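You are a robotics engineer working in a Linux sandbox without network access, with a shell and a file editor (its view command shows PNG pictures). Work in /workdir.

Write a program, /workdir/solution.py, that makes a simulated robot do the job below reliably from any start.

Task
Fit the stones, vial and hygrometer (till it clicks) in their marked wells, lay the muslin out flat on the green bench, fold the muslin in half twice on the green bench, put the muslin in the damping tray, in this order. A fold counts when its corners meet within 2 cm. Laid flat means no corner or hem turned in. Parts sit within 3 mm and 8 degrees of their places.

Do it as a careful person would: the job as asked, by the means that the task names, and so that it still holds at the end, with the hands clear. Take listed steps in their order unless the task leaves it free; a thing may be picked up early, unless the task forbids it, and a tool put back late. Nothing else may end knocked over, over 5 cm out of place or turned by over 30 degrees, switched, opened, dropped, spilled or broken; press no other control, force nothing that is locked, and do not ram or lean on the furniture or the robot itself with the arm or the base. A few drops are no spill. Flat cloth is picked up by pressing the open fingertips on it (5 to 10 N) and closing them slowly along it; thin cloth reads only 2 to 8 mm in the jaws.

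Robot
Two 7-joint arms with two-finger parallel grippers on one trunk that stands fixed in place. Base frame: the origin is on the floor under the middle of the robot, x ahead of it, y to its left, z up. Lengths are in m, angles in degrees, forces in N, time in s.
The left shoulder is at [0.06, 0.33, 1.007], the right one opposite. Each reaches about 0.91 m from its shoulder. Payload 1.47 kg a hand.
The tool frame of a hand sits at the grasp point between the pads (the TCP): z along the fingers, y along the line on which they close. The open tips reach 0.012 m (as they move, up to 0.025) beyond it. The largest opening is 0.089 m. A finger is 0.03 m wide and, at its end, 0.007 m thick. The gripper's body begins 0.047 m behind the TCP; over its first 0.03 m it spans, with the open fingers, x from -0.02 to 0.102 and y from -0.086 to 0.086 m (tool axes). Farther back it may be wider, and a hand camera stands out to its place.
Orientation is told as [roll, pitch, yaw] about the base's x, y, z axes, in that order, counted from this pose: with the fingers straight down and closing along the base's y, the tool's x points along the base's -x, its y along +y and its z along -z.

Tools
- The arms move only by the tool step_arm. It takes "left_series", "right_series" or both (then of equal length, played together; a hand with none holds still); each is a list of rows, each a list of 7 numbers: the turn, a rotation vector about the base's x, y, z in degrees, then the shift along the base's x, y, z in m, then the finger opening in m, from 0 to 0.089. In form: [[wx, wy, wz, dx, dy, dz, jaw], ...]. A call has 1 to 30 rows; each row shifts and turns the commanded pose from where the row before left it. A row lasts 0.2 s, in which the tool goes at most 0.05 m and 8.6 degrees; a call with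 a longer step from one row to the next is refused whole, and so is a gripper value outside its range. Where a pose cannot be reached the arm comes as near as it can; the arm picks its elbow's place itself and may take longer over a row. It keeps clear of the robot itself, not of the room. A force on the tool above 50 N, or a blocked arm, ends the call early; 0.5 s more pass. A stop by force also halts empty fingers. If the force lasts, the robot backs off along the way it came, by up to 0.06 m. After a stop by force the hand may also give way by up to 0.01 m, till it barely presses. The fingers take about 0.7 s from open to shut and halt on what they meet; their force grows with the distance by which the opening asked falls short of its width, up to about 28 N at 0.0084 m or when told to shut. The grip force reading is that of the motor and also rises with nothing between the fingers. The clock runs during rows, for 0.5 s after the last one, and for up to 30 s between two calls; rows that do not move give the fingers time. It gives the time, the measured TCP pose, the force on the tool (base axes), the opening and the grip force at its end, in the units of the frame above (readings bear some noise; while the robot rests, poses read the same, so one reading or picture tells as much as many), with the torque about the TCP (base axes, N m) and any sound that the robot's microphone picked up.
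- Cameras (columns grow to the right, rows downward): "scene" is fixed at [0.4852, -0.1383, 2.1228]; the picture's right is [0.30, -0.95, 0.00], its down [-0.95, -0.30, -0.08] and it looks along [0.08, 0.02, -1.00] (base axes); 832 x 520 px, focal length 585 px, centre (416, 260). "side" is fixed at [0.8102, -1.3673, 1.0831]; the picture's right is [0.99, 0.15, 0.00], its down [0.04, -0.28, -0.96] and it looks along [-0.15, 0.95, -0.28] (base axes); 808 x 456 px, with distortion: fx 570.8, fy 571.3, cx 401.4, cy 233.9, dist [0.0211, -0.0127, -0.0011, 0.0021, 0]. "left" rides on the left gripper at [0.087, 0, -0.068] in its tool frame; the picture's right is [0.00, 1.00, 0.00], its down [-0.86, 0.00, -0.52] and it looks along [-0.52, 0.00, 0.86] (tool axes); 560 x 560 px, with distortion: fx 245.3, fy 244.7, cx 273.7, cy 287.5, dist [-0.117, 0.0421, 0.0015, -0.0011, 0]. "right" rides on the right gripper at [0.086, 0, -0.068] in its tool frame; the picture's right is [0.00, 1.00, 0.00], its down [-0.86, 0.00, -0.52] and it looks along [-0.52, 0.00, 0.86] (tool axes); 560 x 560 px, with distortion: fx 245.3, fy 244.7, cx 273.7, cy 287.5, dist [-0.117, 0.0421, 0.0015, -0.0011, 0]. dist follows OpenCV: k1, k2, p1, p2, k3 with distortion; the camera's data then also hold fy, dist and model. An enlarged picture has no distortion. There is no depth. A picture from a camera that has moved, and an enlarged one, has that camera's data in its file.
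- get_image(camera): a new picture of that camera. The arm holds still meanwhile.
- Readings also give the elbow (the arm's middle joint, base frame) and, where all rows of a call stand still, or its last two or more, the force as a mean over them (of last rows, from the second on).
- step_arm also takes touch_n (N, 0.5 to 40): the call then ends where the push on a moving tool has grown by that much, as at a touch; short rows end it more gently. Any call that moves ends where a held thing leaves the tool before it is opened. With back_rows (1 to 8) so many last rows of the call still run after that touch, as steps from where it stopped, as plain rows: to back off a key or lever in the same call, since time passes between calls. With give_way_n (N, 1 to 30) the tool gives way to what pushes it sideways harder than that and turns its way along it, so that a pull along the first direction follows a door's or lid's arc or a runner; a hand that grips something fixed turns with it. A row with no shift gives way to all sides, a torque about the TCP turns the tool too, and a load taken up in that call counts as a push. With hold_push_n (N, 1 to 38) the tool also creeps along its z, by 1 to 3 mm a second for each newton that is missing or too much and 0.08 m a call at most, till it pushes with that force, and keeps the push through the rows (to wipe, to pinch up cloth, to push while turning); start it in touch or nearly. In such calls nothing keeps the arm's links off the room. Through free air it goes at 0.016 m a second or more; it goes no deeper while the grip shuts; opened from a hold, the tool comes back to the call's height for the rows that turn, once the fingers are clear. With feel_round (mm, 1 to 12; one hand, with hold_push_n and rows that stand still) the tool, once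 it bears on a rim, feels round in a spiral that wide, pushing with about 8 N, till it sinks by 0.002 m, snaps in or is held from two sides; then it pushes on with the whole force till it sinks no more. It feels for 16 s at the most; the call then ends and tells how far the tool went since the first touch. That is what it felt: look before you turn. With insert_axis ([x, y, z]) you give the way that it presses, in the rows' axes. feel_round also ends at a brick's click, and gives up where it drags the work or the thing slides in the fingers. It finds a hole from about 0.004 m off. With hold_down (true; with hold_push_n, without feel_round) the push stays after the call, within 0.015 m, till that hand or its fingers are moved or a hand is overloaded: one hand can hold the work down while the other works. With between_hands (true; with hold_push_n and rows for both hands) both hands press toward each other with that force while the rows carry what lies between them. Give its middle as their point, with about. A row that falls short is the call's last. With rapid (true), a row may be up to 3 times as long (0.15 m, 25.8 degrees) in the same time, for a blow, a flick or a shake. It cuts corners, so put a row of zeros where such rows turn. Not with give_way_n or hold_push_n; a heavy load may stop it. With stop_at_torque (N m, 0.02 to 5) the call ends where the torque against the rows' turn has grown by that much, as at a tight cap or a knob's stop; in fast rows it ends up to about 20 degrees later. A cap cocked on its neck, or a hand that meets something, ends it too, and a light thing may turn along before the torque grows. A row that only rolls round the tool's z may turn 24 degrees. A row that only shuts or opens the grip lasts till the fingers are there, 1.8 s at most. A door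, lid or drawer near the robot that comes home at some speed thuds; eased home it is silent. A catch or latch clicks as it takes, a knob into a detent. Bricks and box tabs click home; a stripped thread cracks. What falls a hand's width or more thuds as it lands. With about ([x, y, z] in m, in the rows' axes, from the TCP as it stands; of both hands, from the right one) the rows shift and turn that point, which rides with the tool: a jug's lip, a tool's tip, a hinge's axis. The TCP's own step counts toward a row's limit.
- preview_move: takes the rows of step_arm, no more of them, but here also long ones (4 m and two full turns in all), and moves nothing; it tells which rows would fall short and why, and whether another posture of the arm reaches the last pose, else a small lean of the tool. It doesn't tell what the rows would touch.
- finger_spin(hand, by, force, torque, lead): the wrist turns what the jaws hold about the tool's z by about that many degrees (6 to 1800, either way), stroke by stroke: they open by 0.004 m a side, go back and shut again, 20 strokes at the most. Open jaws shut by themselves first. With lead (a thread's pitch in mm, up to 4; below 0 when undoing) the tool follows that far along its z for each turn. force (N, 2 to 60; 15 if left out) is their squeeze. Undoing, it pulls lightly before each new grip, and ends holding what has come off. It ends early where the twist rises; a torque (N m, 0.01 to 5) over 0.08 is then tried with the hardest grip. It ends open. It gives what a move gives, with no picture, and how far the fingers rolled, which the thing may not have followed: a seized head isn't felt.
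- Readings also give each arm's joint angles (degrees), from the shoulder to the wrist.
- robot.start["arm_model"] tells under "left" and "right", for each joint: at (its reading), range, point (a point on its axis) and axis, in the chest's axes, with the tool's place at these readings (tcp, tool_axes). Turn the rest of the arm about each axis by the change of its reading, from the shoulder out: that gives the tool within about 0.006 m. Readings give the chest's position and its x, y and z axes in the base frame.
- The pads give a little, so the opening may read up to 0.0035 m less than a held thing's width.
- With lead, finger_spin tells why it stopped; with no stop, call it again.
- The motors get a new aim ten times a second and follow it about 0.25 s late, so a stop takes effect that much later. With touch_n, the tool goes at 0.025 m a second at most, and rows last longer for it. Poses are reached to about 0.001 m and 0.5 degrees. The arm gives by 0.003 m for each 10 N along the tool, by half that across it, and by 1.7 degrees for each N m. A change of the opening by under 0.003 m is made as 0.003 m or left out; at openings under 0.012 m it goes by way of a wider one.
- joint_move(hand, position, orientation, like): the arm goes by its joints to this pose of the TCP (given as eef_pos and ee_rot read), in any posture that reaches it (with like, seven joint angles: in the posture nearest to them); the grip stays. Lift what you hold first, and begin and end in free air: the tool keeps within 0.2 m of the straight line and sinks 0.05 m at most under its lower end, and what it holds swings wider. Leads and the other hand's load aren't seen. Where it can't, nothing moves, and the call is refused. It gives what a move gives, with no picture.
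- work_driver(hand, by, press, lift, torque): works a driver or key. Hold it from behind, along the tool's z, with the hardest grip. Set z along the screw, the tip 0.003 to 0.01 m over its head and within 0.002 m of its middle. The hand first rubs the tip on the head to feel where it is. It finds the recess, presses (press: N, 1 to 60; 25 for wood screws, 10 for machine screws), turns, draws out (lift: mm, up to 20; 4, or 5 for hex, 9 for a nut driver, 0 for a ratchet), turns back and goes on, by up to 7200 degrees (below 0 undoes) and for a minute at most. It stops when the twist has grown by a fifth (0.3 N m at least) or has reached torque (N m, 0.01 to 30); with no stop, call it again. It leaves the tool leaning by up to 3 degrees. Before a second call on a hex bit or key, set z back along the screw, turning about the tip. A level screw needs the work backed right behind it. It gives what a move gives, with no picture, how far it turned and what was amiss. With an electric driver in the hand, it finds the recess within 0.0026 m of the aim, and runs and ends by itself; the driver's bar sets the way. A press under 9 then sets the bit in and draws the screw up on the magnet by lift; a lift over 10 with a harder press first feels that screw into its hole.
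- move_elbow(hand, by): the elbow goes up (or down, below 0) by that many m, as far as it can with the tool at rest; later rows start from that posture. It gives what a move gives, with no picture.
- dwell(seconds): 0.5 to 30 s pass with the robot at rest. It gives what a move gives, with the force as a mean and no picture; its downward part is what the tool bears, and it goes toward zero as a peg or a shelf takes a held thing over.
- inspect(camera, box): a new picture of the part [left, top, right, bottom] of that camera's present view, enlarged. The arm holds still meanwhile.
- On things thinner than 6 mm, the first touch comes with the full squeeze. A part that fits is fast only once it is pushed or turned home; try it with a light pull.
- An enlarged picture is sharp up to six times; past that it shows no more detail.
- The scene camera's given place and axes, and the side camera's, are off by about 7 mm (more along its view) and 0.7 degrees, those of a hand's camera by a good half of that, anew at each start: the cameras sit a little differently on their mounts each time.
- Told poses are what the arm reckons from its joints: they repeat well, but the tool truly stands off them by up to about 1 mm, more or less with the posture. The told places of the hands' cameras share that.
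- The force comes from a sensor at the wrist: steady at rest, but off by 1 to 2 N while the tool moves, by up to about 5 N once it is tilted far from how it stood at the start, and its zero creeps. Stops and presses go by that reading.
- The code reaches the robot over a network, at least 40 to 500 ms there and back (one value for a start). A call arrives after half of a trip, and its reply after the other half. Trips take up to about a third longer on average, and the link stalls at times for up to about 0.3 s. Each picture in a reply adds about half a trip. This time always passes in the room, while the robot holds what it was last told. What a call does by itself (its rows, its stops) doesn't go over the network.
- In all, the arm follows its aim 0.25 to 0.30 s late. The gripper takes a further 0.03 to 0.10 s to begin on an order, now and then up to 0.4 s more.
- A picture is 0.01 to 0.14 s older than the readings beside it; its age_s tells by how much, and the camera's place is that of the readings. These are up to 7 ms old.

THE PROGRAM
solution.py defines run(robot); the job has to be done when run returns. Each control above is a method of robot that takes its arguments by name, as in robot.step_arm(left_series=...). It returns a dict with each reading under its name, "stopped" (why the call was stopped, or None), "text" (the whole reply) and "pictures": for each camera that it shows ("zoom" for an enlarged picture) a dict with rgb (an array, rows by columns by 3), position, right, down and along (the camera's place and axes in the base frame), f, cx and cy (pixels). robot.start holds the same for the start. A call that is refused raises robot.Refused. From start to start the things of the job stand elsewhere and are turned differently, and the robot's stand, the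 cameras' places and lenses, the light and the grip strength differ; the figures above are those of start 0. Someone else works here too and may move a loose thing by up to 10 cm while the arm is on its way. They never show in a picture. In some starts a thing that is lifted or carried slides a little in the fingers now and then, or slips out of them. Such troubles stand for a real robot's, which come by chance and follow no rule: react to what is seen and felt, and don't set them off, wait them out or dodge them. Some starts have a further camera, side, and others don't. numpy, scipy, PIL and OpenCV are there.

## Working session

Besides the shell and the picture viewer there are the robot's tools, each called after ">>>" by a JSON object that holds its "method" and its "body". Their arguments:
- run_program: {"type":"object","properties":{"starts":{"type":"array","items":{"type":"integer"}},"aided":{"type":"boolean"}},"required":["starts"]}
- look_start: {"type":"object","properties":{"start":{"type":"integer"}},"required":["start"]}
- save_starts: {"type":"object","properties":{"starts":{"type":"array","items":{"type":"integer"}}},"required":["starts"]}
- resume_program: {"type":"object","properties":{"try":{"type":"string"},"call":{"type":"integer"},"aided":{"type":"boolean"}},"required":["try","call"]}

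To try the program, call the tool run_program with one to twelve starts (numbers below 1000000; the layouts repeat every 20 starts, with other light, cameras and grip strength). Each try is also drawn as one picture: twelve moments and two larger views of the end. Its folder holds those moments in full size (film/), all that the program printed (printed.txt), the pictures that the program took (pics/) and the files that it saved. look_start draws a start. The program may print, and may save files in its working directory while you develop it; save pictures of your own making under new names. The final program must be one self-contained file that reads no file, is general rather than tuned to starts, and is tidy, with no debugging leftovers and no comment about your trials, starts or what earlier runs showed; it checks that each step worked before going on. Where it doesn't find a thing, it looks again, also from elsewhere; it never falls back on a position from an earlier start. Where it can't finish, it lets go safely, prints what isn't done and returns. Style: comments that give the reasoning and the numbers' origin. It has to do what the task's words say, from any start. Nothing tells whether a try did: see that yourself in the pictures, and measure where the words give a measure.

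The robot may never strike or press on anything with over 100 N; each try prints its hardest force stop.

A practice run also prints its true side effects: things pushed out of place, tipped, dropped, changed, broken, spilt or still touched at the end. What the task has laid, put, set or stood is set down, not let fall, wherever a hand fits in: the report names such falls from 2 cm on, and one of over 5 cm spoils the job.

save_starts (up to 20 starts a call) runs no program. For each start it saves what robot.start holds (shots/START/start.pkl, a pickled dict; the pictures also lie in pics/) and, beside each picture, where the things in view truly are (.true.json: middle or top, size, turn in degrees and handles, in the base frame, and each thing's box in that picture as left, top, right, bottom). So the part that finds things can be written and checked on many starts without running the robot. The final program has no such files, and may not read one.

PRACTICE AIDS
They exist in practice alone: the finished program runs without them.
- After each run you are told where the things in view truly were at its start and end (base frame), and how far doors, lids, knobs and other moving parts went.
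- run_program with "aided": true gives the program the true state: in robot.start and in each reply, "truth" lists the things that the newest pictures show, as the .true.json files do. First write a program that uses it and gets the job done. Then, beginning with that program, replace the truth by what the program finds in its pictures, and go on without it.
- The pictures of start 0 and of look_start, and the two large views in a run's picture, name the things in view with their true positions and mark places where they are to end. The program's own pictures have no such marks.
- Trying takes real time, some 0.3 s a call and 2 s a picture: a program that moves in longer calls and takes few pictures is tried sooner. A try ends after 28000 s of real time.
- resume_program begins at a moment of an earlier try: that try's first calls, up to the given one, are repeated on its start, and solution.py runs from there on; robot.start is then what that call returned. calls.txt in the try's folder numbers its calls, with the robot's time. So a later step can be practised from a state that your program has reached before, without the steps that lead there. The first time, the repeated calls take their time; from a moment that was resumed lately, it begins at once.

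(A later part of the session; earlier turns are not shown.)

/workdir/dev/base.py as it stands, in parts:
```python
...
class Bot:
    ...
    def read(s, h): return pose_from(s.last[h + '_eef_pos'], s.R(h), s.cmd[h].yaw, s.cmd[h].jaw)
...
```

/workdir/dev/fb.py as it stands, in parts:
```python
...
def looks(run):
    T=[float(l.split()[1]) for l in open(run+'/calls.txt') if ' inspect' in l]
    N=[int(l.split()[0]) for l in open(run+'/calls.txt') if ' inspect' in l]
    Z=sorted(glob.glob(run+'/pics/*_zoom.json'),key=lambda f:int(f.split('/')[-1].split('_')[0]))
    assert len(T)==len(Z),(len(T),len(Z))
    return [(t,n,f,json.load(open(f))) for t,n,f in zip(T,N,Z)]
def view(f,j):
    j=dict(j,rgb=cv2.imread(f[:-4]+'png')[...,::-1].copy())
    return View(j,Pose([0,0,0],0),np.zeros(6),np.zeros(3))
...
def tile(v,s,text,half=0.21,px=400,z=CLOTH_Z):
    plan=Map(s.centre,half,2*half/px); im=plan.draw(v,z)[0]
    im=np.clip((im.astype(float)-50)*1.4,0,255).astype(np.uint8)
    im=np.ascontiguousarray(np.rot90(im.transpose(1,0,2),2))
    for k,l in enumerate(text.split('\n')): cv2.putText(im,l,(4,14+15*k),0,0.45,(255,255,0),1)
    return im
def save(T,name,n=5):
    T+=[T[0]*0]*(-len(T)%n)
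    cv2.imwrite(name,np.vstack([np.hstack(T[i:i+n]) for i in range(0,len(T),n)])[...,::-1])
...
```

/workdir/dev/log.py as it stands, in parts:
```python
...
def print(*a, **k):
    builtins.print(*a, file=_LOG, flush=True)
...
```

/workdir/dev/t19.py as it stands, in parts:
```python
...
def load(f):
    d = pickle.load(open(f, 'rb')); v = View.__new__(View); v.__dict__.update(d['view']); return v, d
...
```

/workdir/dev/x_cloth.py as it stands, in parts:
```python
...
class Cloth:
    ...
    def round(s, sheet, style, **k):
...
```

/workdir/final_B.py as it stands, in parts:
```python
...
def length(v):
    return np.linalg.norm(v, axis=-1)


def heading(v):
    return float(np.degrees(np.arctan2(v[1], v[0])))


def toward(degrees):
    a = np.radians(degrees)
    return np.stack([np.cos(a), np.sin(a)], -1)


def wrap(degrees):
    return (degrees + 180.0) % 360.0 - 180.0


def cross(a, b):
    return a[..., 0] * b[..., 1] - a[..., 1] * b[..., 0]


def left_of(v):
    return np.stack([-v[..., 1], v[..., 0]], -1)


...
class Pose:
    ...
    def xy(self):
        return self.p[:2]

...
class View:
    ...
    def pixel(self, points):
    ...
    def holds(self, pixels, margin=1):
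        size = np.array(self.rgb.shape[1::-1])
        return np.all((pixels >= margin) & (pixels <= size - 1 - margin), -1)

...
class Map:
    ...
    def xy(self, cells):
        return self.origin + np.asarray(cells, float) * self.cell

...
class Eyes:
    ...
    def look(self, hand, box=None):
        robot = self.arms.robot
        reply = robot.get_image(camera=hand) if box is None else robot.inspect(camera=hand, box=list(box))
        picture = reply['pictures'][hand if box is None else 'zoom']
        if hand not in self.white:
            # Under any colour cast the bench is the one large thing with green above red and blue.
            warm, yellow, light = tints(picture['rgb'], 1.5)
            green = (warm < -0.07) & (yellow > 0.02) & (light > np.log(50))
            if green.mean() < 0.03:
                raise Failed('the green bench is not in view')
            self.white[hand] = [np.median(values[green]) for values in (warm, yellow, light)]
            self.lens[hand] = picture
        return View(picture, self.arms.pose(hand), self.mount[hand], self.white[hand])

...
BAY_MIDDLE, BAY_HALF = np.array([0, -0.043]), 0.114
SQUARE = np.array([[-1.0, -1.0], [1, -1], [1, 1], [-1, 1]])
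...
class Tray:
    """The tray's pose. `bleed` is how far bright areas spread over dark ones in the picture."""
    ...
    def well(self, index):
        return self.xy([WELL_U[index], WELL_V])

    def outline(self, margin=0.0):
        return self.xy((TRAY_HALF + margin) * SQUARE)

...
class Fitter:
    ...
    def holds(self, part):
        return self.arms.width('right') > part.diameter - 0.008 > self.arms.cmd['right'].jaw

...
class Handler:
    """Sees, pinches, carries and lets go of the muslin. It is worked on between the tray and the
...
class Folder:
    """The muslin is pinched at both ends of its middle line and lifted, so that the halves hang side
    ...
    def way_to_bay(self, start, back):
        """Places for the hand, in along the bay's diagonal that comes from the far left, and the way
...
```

View /workdir/v/f3.png

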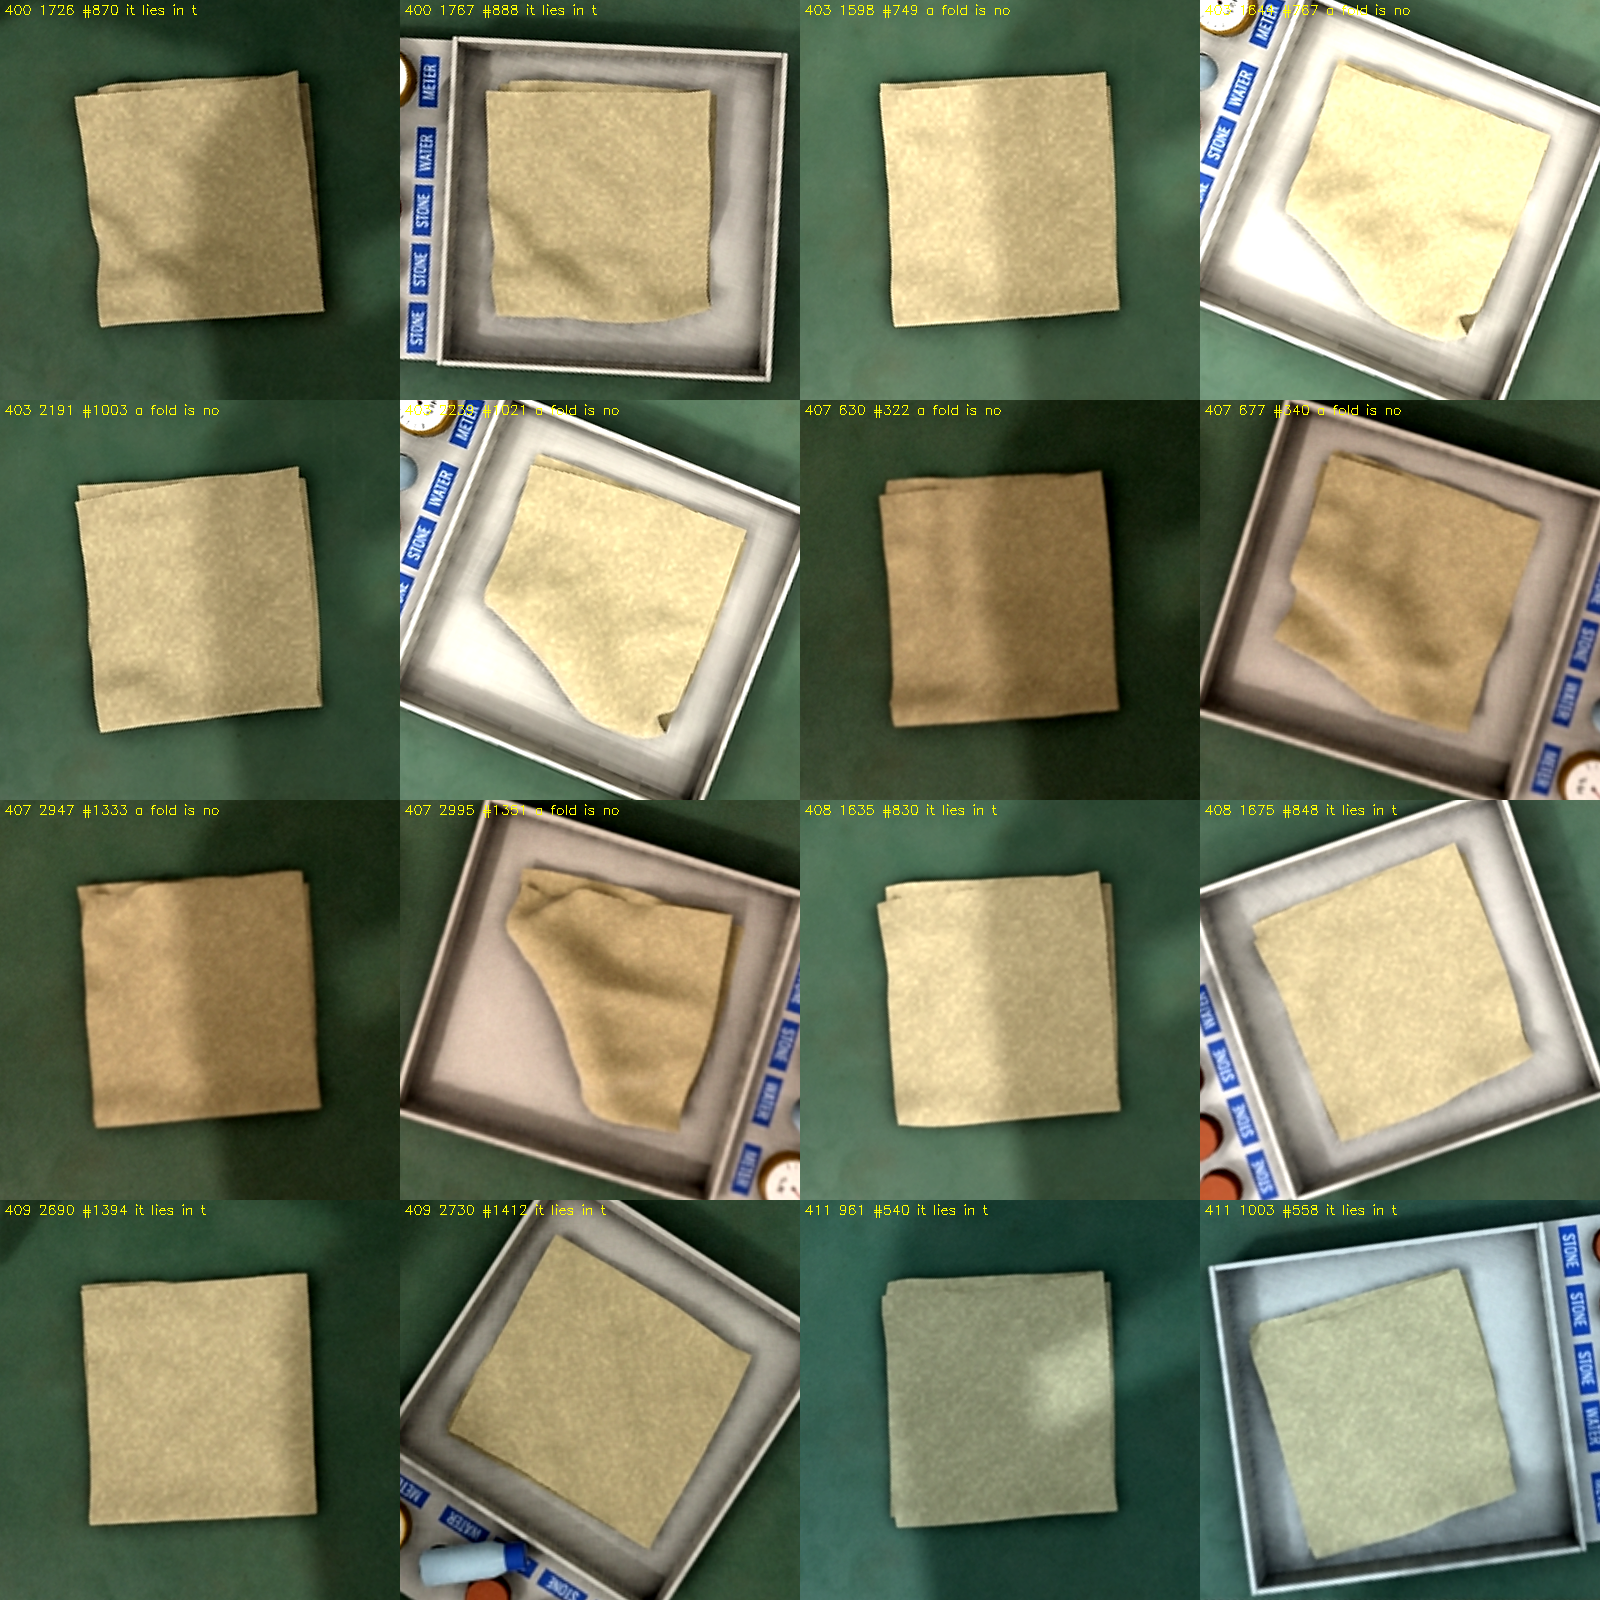

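View /workdir/runs/057_start409/film.png

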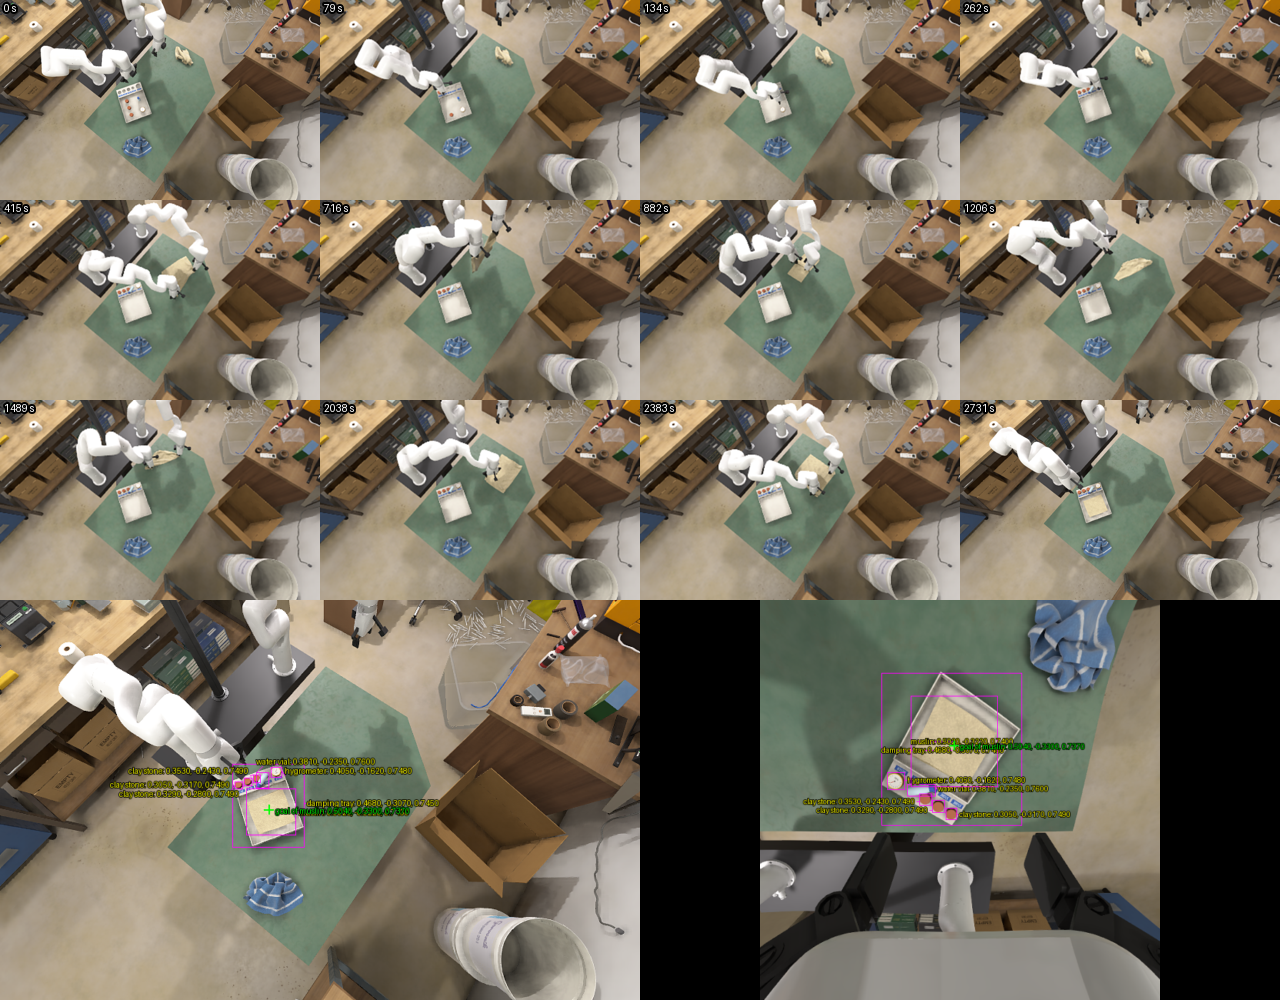

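```bash
cd /workdir; cat > dev/fb3.py <<'E'
exec(open('dev/fb.py').read().split("if __name__")[0])
T=[]; run='runs/057_start409'
for l in looks(run):
    if l[0]<250: continue
    v=view(l[2],l[3]); p=np.array([0.377,-0.206,0.77])
    if v.holds(v.pixel(p),15):
        class S: centre=p[:2]
        T.append(tile(v,S,'%d #%d'%l[:2],half=0.07,px=150,z=0.77))
print(len(T)); save(T[::max(1,len(T)//40)]+T[-3:],'v/f4.png',10)
E
python dev/fb3.py; sed -n '1393,1413p' runs/057_start409/calls.txt | tr '\n' ';'; grep -n "^BAY_\|^RIM_Z\|^STRIP_Z\|^WELL\|^VIAL\|^SHOULDER\|^OUTER" src/*.py; ls shots; python - <<'E'
import json,glob
for s in sorted(glob.glob('/workdir/shots/*'),key=lambda s:int(s.split('/')[-1]))[:21]:
    f=glob.glob(s+'/pics/*scene.true.json') or glob.glob(s+'/*scene.true.json')
    j=json.load(open(f[0]))
    if s.endswith('/0'): print(str(j)[:900])
E
sed -n 1,60p src/c_tray.py
```

```text
1
1393 2690.5 s step_arm;1394 2690.5 s inspect;1395 2693.5 s step_arm;1396 2693.5 s get_image;1397 2698.4 s step_arm;1398 2698.5 s inspect;1399 2699.9 s step_arm;1400 2701.4 s step_arm;1401 2704.2 s step_arm;1402 2705.0 s step_arm;1403 2712.1 s step_arm;1404 2718.7 s step_arm;1405 2719.7 s step_arm;1406 2721.2 s step_arm;1407 2723.4 s step_arm;1408 2724.8 s step_arm;1409 2727.6 s step_arm;1410 2727.6 s get_image;1411 2730.3 s step_arm;1412 2730.4 s inspect;1413 2731.3 s step_arm;src/a_arms.py:15:SHOULDER = {'left': np.array([0.06, 0.33, 1.007]), 'right': np.array([0.06, -0.33, 1.007])}
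src/c_tray.py:7:RIM_Z, STRIP_Z, BAY_Z = 0.76, 0.747, 0.737
src/c_tray.py:8:WELL_U, WELL_V = (-0.096, -0.052, -0.008, 0.035, 0.088), 0.131     # STONE three times, WATER, METER
src/c_tray.py:9:WELL_RADIUS = (0.0165, 0.0165, 0.0165, 0.0135, 0.0235)
src/c_tray.py:11:BAY_MIDDLE, BAY_HALF = np.array([0, -0.043]), 0.114
src/d_parts.py:41:VIAL = Part('vial', 0.026, 0.074, 0.034, (0.0095, 0.06, 0.074), lambda w, y: y < -0.3)
0
1
10
11
12
13
14
15
16
17
18
19
2
3
4
5
6
7
8
9
{'time_s': 0.0, 'things': [{'name': 'damping tray', 'centre': [0.473, -0.455, 0.745], 'size': [0.24, 0.33, 0.03], 'yaw': -3.0, 'tilt': 0, 'foot_top_z': [0.73, 0.76], 'box': [464, 278, 635, 427]}, {'name': 'clay stone', 'centre': [0.413, -0.562, 0.749], 'size': [0.032, 0.032, 0.024], 'yaw': 177.0, 'tilt': 0, 'foot_top_z': [0.737, 0.761], 'box': [578, 383, 595, 398]}, {'name': 'clay stone', 'centre': [0.416, -0.494, 0.749], 'size': [0.032, 0.032, 0.024], 'yaw': 177.0, 'tilt': 0, 'foot_top_z': [0.737, 0.761], 'box': [551, 373, 567, 388]}, {'name': 'clay stone', 'centre': [0.419, -0.427, 0.749], 'size': [0.032, 0.032, 0.024], 'yaw': 177.0, 'tilt': 0, 'foot_top_z': [0.737, 0.761], 'box': [523, 362, 539, 377]}, {'name': 'water vial', 'centre': [0.528, -0.458, 0.774], 'size': [0.026, 0.026, 0.074], 'yaw': 177.0, 'tilt': 0, 'foot_top_z': [0.737, 0.811], 'box': [550, 323, 568, 335]}, {'name': 'hy


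# ---------------------------------------------------------------- the tray

# The tray's own measures, in its frame: u along the row of wells, v from the bay toward the wells.
TRAY_HALF = np.array([0.12, 0.165])
RIM_Z, STRIP_Z, BAY_Z = 0.76, 0.747, 0.737
WELL_U, WELL_V = (-0.096, -0.052, -0.008, 0.035, 0.088), 0.131     # STONE three times, WATER, METER
WELL_RADIUS = (0.0165, 0.0165, 0.0165, 0.0135, 0.0235)
LABEL_V, LABEL_HALF = 0.098, np.array([0.019, 0.007])
BAY_MIDDLE, BAY_HALF = np.array([0, -0.043]), 0.114
SQUARE = np.array([[-1.0, -1.0], [1, -1], [1, 1], [-1, 1]])


def strip_edges():
    """Points on the edges of the wells, the labels and the strip; normals toward the brighter side."""
    points, normals = [], []

    def line(a, b, count, normal):
        points.extend(np.linspace(a, b, count + 2)[1:-1])
        normals.extend([normal] * count)

    around = toward(np.arange(0, 360, 15))
    for u, radius in zip(WELL_U, WELL_RADIUS):
        points.extend([u, WELL_V] + radius * around)
        normals.extend(around)
        label = [u, LABEL_V] + LABEL_HALF * SQUARE
        for k, count in enumerate((7, 4, 7, 4)):
            line(label[k], label[(k + 1) % 4], count, toward(90 * k - 90))
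    u, v = TRAY_HALF
    line([-u, v], [u, v], 24, [0, -1])
    line([-u, 0.095], [-u, v], 8, [1, 0])
    line([u, 0.095], [u, v], 8, [-1, 0])
    return np.array(points), np.array(normals, float)


STRIP_POINTS, STRIP_NORMALS = strip_edges()


class Tray:
    """The tray's pose. `bleed` is how far bright areas spread over dark ones in the picture."""

    def __init__(self, x, y, yaw, bleed=0.0, z=STRIP_Z):
        self.centre, self.yaw, self.bleed, self.z = np.array([x, y]), yaw, bleed, z
        self.frame = toward(np.array([yaw, yaw + 90]))

    def xy(self, local):
        return self.centre + np.asarray(local, float) @ self.frame

    def well(self, index):
        return self.xy([WELL_U[index], WELL_V])

    def outline(self, margin=0.0):
        return self.xy((TRAY_HALF + margin) * SQUARE)

    def floor_at(self, xy):
        """Height of what a part stands on there."""
        u, v = self.frame @ (xy - self.centre)
        if abs(u) > TRAY_HALF[0] or abs(v) > TRAY_HALF[1]:
            return BENCH_Z
```

View /workdir/v/f4.png

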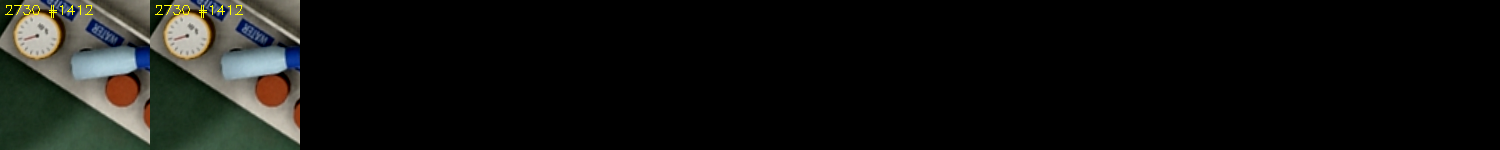

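```bash
cd /workdir; cat > dev/fb4.py <<'E'
exec(open('dev/fb.py').read().split("if __name__")[0])
T=[]; run='runs/057_start409'
Z=sorted(glob.glob(run+'/pics/*_right.json'),key=lambda f:int(f.split('/')[-1].split('_')[0]))
for f in Z[-8:]:
    v=view(f,json.load(open(f)))
    class S: centre=np.array([0.4,-0.23])
    T.append(tile(v,S,f.split('/')[-1],half=0.13,px=250,z=0.76))
save(T,'v/f4.png',8)
E
python dev/fb4.py; grep get_image runs/057_start409/calls.txt | tail -8 | tr '\n' ';'
cat > dev/tow.py <<'E'
import sys,json,glob,types,time
exec(open(sys.argv[1]).read())
T=[]
for n in range(20):
    j=json.load(open((glob.glob(f'shots/{n}/pics/*scene.true.json') or glob.glob(f'shots/{n}/*scene.true.json'))[0]))['things']
    t=next(x for x in j if x['name']=='damping tray'); b=next(x for x in j if x['name']=='green bench')
    c=np.array((b.get('centre') or b['top'])[:2]); bench=c+SQUARE*[0.39,0.59]
    place=types.SimpleNamespace(tray=Tray(*t['centre'][:2],t['yaw']),bench=bench,arms=None,eyes=None)
    h=Handler(place); F=Folder(h)
    start=np.array([h.near+0.135,h.middle-0.072]); back=toward(46)
    t0=time.time(); P,B=F.way_to_bay(start,back); t0=time.time()-t0
    M=np.diff(P,axis=0,prepend=[start]); Bp=np.vstack([back,B[:-1]])
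    ang=wrap(heading(M)-heading(-Bp)) if 0 else np.degrees(np.arctan2(cross(-Bp,M),np.sum(-Bp*M,1)))
    off=(heading(-B[-1])-t['yaw'])%90-45
    vial=place.tray.well(3); tv=vial-P-0.07*B; clear=np.min(abs(np.sum(tv*B,1))+abs(cross(tv,B)))-0.122
    txt='L%d yaw%.0f L%.0f R%.0f off%.0f v%.0f h%.0f'%(n,(t['yaw']+45)%90-45,ang.max(),-ang.min(),off,clear*1e3,length(P-vial).min()*1e3)
    print(txt,'len %.2f'%length(M).sum(),'%.1fs'%t0, np.round(ang[::4]))
    im=np.full((330,300,3),255,np.uint8); px=lambda p:np.int32(np.c_[(0.3-np.atleast_2d(p)[:,1])*300,(1.1-np.atleast_2d(p)[:,0])*330])
    cv2.polylines(im,[px(bench)],1,(0,160,0)); cv2.polylines(im,[px(place.tray.outline())],1,(0,0,0)); cv2.polylines(im,[px(place.tray.xy(BAY_MIDDLE+BAY_HALF*SQUARE))],1,(0,0,0)); cv2.circle(im,tuple(px(vial)[0].tolist()),4,(0,0,255),-1)
    for p,bk in list(zip(np.vstack([start,P]),np.vstack([back,B])))[::8]:
        m=p+0.08*bk; cv2.polylines(im,[px(np.array([m-.122*bk,m+.122*left_of(bk),m+.122*bk,m-.122*left_of(bk)]))],1,(230,170,60))
    cv2.polylines(im,[px(np.vstack([start,P]))],0,(255,0,0),2); cv2.putText(im,txt,(2,14),0,0.42,(0,0,0),1); T.append(im)
cv2.imwrite('v/tow.png',np.vstack([np.hstack(T[i:i+5]) for i in range(0,20,5)])[...,::-1])
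E
python dev/tow.py final_B.py
```

```text
153 176.4 s get_image;212 241.8 s get_image;225 253.0 s get_image;227 254.6 s get_image;241 274.1 s get_image;244 278.9 s get_image;1396 2693.5 s get_image;1410 2727.6 s get_image;L0 yaw-3 L81 R76 off0 v29 h158 len 0.84 0.3s [ 81.  35.  14. -64. -43. -55. -42. -31.  -0.  -0.]
L1 yaw-1 L69 R79 off-0 v39 h129 len 0.79 0.3s [ 69.  28.  11. -71. -56. -52. -40. -30. -12. -11.]
L2 yaw8 L84 R91 off-0 v114 h119 len 0.74 0.3s [ 84.  47.  24. -76. -49.   1.   1.   0.   0.   0.]
L3 yaw-22 L72 R89 off1 v32 h139 len 0.88 0.3s [ 72.  29.  11. -76. -52. -53. -41. -31. -25. -22.]
L4 yaw-9 L75 R77 off1 v29 h158 len 0.86 0.3s [ 75.  31.  12. -65. -44. -55. -42. -32.  -1.  -1.]
L5 yaw4 L93 R89 off0 v114 h119 len 0.71 0.3s [ 93.  54.  29. -75. -50. -18. -14. -10. -13. -11.]
L6 yaw1 L85 R93 off2 v26 h111 len 0.60 0.3s [ 85.  52.  30. -83. -66. -20. -15. -12. -27. -23.]
L7 yaw-17 L83 R90 off1 v115 h119 len 0.80 0.3s [ 83.  39.  17. -77. -53. -54. -42. -32. -26. -22.]
L8 yaw19 L63 R47 off-3 v21 h138 len 0.67 0.3s [ 63.  37.  21. -10.  -6. -47. -36. -27.   3.   3.]
L9 yaw-33 L95 R42 off-4 v26 h86 len 0.64 0.3s [  5.   3.   2.  77.  47. -42. -31. -23.   6.   5.]
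L10 yaw7 L68 R55 off1 v29 h140 len 0.74 0.4s [ 68.  30.  12. -48. -37. -55. -42. -32.  -1.  -1.]
L11 yaw8 L79 R75 off0 v114 h119 len 0.67 0.3s [ 79.  48.  28. -62. -40.  -1.  -1.  -1.  -0.  -0.]
L12 yaw-1 L79 R72 off-0 v27 h158 len 0.83 0.3s [ 79.  35.  14. -60. -40. -53. -40. -30.   0.   0.]
L13 yaw16 L87 R83 off0 v114 h119 len 0.59 0.3s [ 87.  55.  33. -74. -56.   0.   0.   0. -13. -11.]
L14 yaw12 L82 R73 off0 v114 h119 len 0.67 0.4s [ 82.  51.  29. -60. -39.  -0.  -0.  -0.  -0.  -0.]
L15 yaw9 L102 R72 off2 v109 h149 len 0.63 0.4s [102.  63.  34. -41. -31. -72. -56. -43. -27. -24.]
L16 yaw-19 L91 R92 off0 v114 h119 len 0.79 0.3s [ 91.  46.  21. -79. -54. -68. -53. -40. -25. -22.]
L17 yaw8 L94 R91 off1 v26 h136 len 0.72 0.3s [ 94.  54.  28. -76. -51.   1.   1.   1. -25. -22.]
L18 yaw-21 L96 R78 off5 v116 h119 len 0.80 0.3s [ 96.  50.  24. -59. -37. -78. -62. -47. -31. -27.]
L19 yaw6 L87 R92 off1 v24 h111 len 0.62 0.3s [ 87.  51.  27. -83. -65. -19. -15. -11. -26. -23.]
```

View /workdir/v/f4.png

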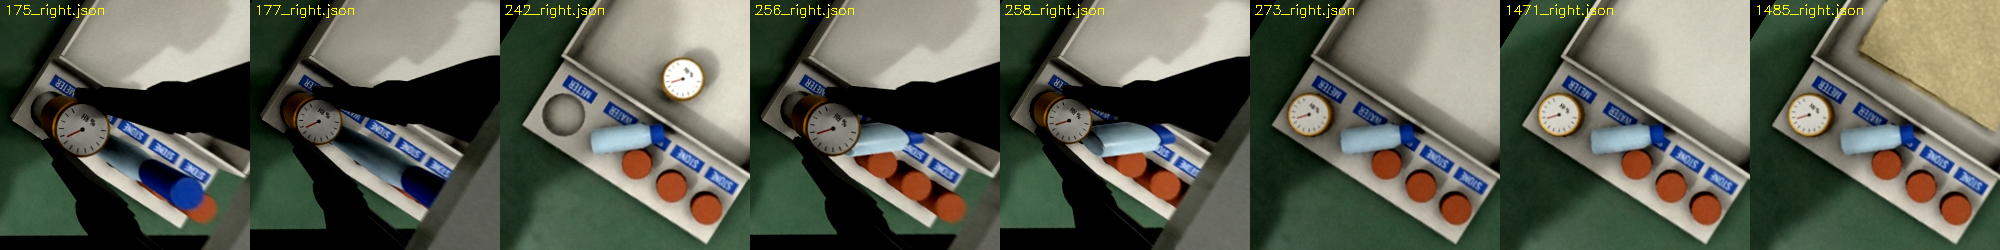

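View /workdir/v/tow.png

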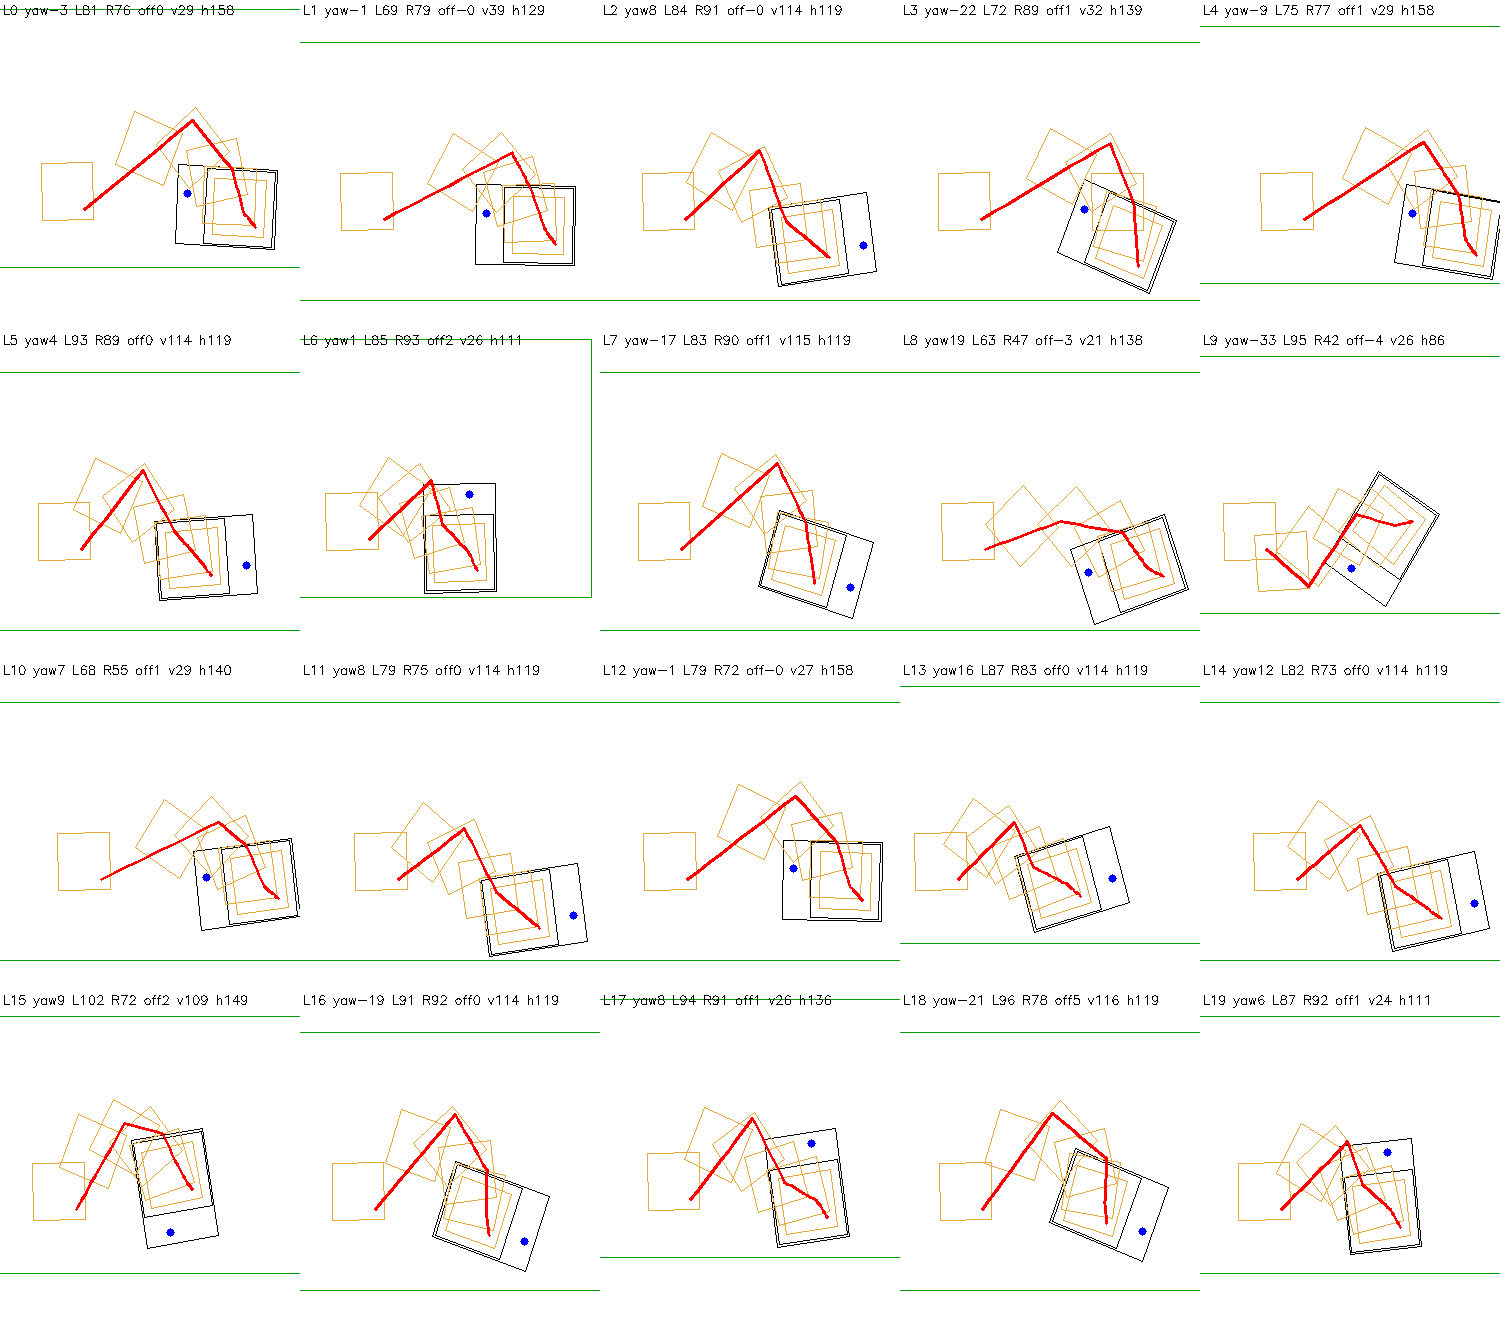

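```bash
cd /workdir; sed -n '148,213p' runs/057_start409/calls.txt | cut -d' ' -f1,2,4 | sed 's/step_arm//' | tr '\n' ';'; echo; ls runs/057_start409/pics | grep json | sort -n | awk -F_ '$1>165 && $1<262' | while read f; do echo $f $(python -c "import json;j=json.load(open('runs/057_start409/pics/$f'));print(j['position'],j['along'])"); done; cat src/d_parts.py | tail -12; grep -n "def tip_length" -A8 src/a_arms.py; grep -n "def wrist_yaw" -A16 src/a_arms.py; grep -n "def touch_down" -A14 src/a_arms.py; grep -n "def settle" -A14 src/a_arms.py; python - <<'E'
import cv2,glob,numpy as np
F=[f for f in sorted(glob.glob('/workdir/runs/057_start409/pics/*.png'),key=lambda f:int(f.split('/')[-1].split('_')[0])) if 170<int(f.split('/')[-1].split('_')[0])<260][:8]
T=[cv2.putText(cv2.resize(cv2.imread(f),(480,480)),f.split('/')[-1],(5,20),0,0.6,(0,255,255),2) for f in F]; T+=[T[0]*0]*(8-len(T))
cv2.imwrite('/workdir/v/f4.png',np.vstack([np.hstack(T[:4]),np.hstack(T[4:])]))
E
```

```text
148 171.5 inspect;149 172.6 ;150 174.8 ;151 174.8 get_image;152 176.3 ;153 176.4 get_image;154 177.2 ;155 178.2 ;156 179.0 ;157 179.9 ;158 181.8 ;159 182.6 ;160 183.4 ;161 184.3 ;162 185.1 ;163 187.4 ;164 188.2 ;165 189.0 ;166 189.8 ;167 190.6 ;168 192.7 ;169 193.5 ;170 194.3 ;171 196.5 ;172 197.3 ;173 198.1 ;174 198.9 ;175 199.7 ;176 201.9 ;177 202.7 ;178 203.5 ;179 204.3 ;180 205.1 ;181 207.5 ;182 208.4 ;183 209.2 ;184 210.0 ;185 210.8 ;186 213.1 ;187 213.9 ;188 214.8 ;189 215.6 ;190 216.4 ;191 218.0 ;192 218.8 ;193 219.6 ;194 220.4 ;195 222.9 ;196 223.7 ;197 224.5 ;198 225.4 ;199 226.2 ;200 227.8 ;201 228.6 ;202 229.4 ;203 230.2 ;204 231.2 ;205 232.3 ;206 233.1 ;207 234.7 ;208 237.7 ;209 239.1 ;210 240.1 ;211 241.7 ;212 241.8 get_image;213 241.9 inspect;
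172_zoom.json [0.6264, -0.2422, 0.839] [-0.2759, -0.439, -0.8551]
175_right.json [0.449, -0.0903, 0.8705] [-0.2755, -0.4394, -0.855]
177_right.json [0.4494, -0.0907, 0.854] [-0.2759, -0.4384, -0.8555]
242_right.json [0.399, -0.2682, 1.0467] [-0.1746, -0.2753, -0.9454]
243_zoom.json [0.399, -0.2675, 1.0459] [-0.1767, -0.2786, -0.944]
245_zoom.json [0.4901, -0.2203, 0.867] [-0.2831, -0.4361, -0.8542]
253_zoom.json [0.4881, -0.2198, 0.8386] [-0.2815, -0.4346, -0.8555]
256_right.json [0.451, -0.0921, 0.8693] [-0.2817, -0.4347, -0.8554]
258_right.json [0.4511, -0.0916, 0.8531] [-0.2811, -0.4347, -0.8555]

            fit = optimize.least_squares(misfit, [*outline.mean(0), 0], loss='soft_l1', f_scale=0.0005, x_scale=1e-3)
            found.append((fit.x[:2], np.percentile(abs(fit.fun), 80) + max(abs(fit.x[2]) - 0.001, 0)))
        return found


# The colour limits lie halfway between the tray's tints and the part's. The hygrometer's thin far
# rim fades in bright light and the pads mirror its sides, so only the arc facing the camera is used.
STONE = Part('stone', 0.032, 0.024, 0.013, (0.0155, 0, 0.024), lambda w, y: (w > 0.42) & (w > y + 0.2))
VIAL = Part('vial', 0.026, 0.074, 0.034, (0.0095, 0.06, 0.074), lambda w, y: y < -0.3)
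HYGROMETER = Part('hygrometer', 0.046, 0.022, 0.011, (0.0225, 0, 0.022),
                  lambda w, y: (y > 0.15) & (w > 0.15) & (w < y + 0.25), arc=60)
64:def tip_length(jaw):
65-    """How far the fingertips reach beyond the TCP: they swing on an arc as they close."""
66-    return float(np.interp(jaw, [0, 0.015, 0.03, 0.05, 0.07, OPEN],
67-                           [0.0243, 0.0249, 0.0248, 0.0227, 0.0185, 0.012]))
68-
69-
70-class Pose:
71-    """Place of the TCP, yaw, lean and opening. The yaw is not wrapped, so that it also tells
72-    which way round the wrist turns. The lean points where the fingers point, in degrees."""
160:    def wrist_yaw(self, hand, places, yaw, period=180, near=None):
161-        """Of the yaws that equal this one but for the period, the one nearest to `near` that the
162-        wrist can hold at all the places. Its stop lies where the yaw equals the arm's azimuth."""
163-        azimuths = [azimuth(hand, p) for p in np.atleast_2d(places)]
164-        low, high = max(azimuths) + 12, min(azimuths) + 348
165-        near = self.cmd[hand].yaw if near is None else near
166-        options = yaw + period * np.arange(-8, 9)
167-        beyond = np.maximum(np.maximum(low - options, options - high), 0)
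168-        return float(np.clip(options[np.argmin(1000 * beyond + abs(options - near))], low, high))
169-
170-    def play(self, paths, **options):
171-        """One row for each pose of the paths. Returns why the robot stopped early, or None."""
172-        for first in range(0, len(next(iter(paths.values()))), 30):
173-            series = {}
174-            for hand, path in paths.items():
175-                rows = series[hand + '_series'] = []
176-                for pose in path[first:first + 30]:
241:    def touch_down(self, hand, lowest, force=3, step=0.004):
242-        """Lowers the hand till it feels something. Returns whether it did."""
243-        return bool(self.go({hand: self.cmd[hand].but(z=lowest)}, step=step, touch_n=force))
234:    def settle(self, hand, xy, in_tool=np.zeros(3)):
235-        """Brings that point over xy, taking out the millimetre or so by which the arm misses a pose."""
236-        for _ in range(3):
237-            miss = xy - self.point(hand, in_tool)[:2]
238-            if length(miss) > 0.00025:
239-                self.go({hand: self.cmd[hand].but(xy=self.cmd[hand].xy + miss)})
240-
241-    def touch_down(self, hand, lowest, force=3, step=0.004):
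242-        """Lowers the hand till it feels something. Returns whether it did."""
243-        return bool(self.go({hand: self.cmd[hand].but(z=lowest)}, step=step, touch_n=force))
```

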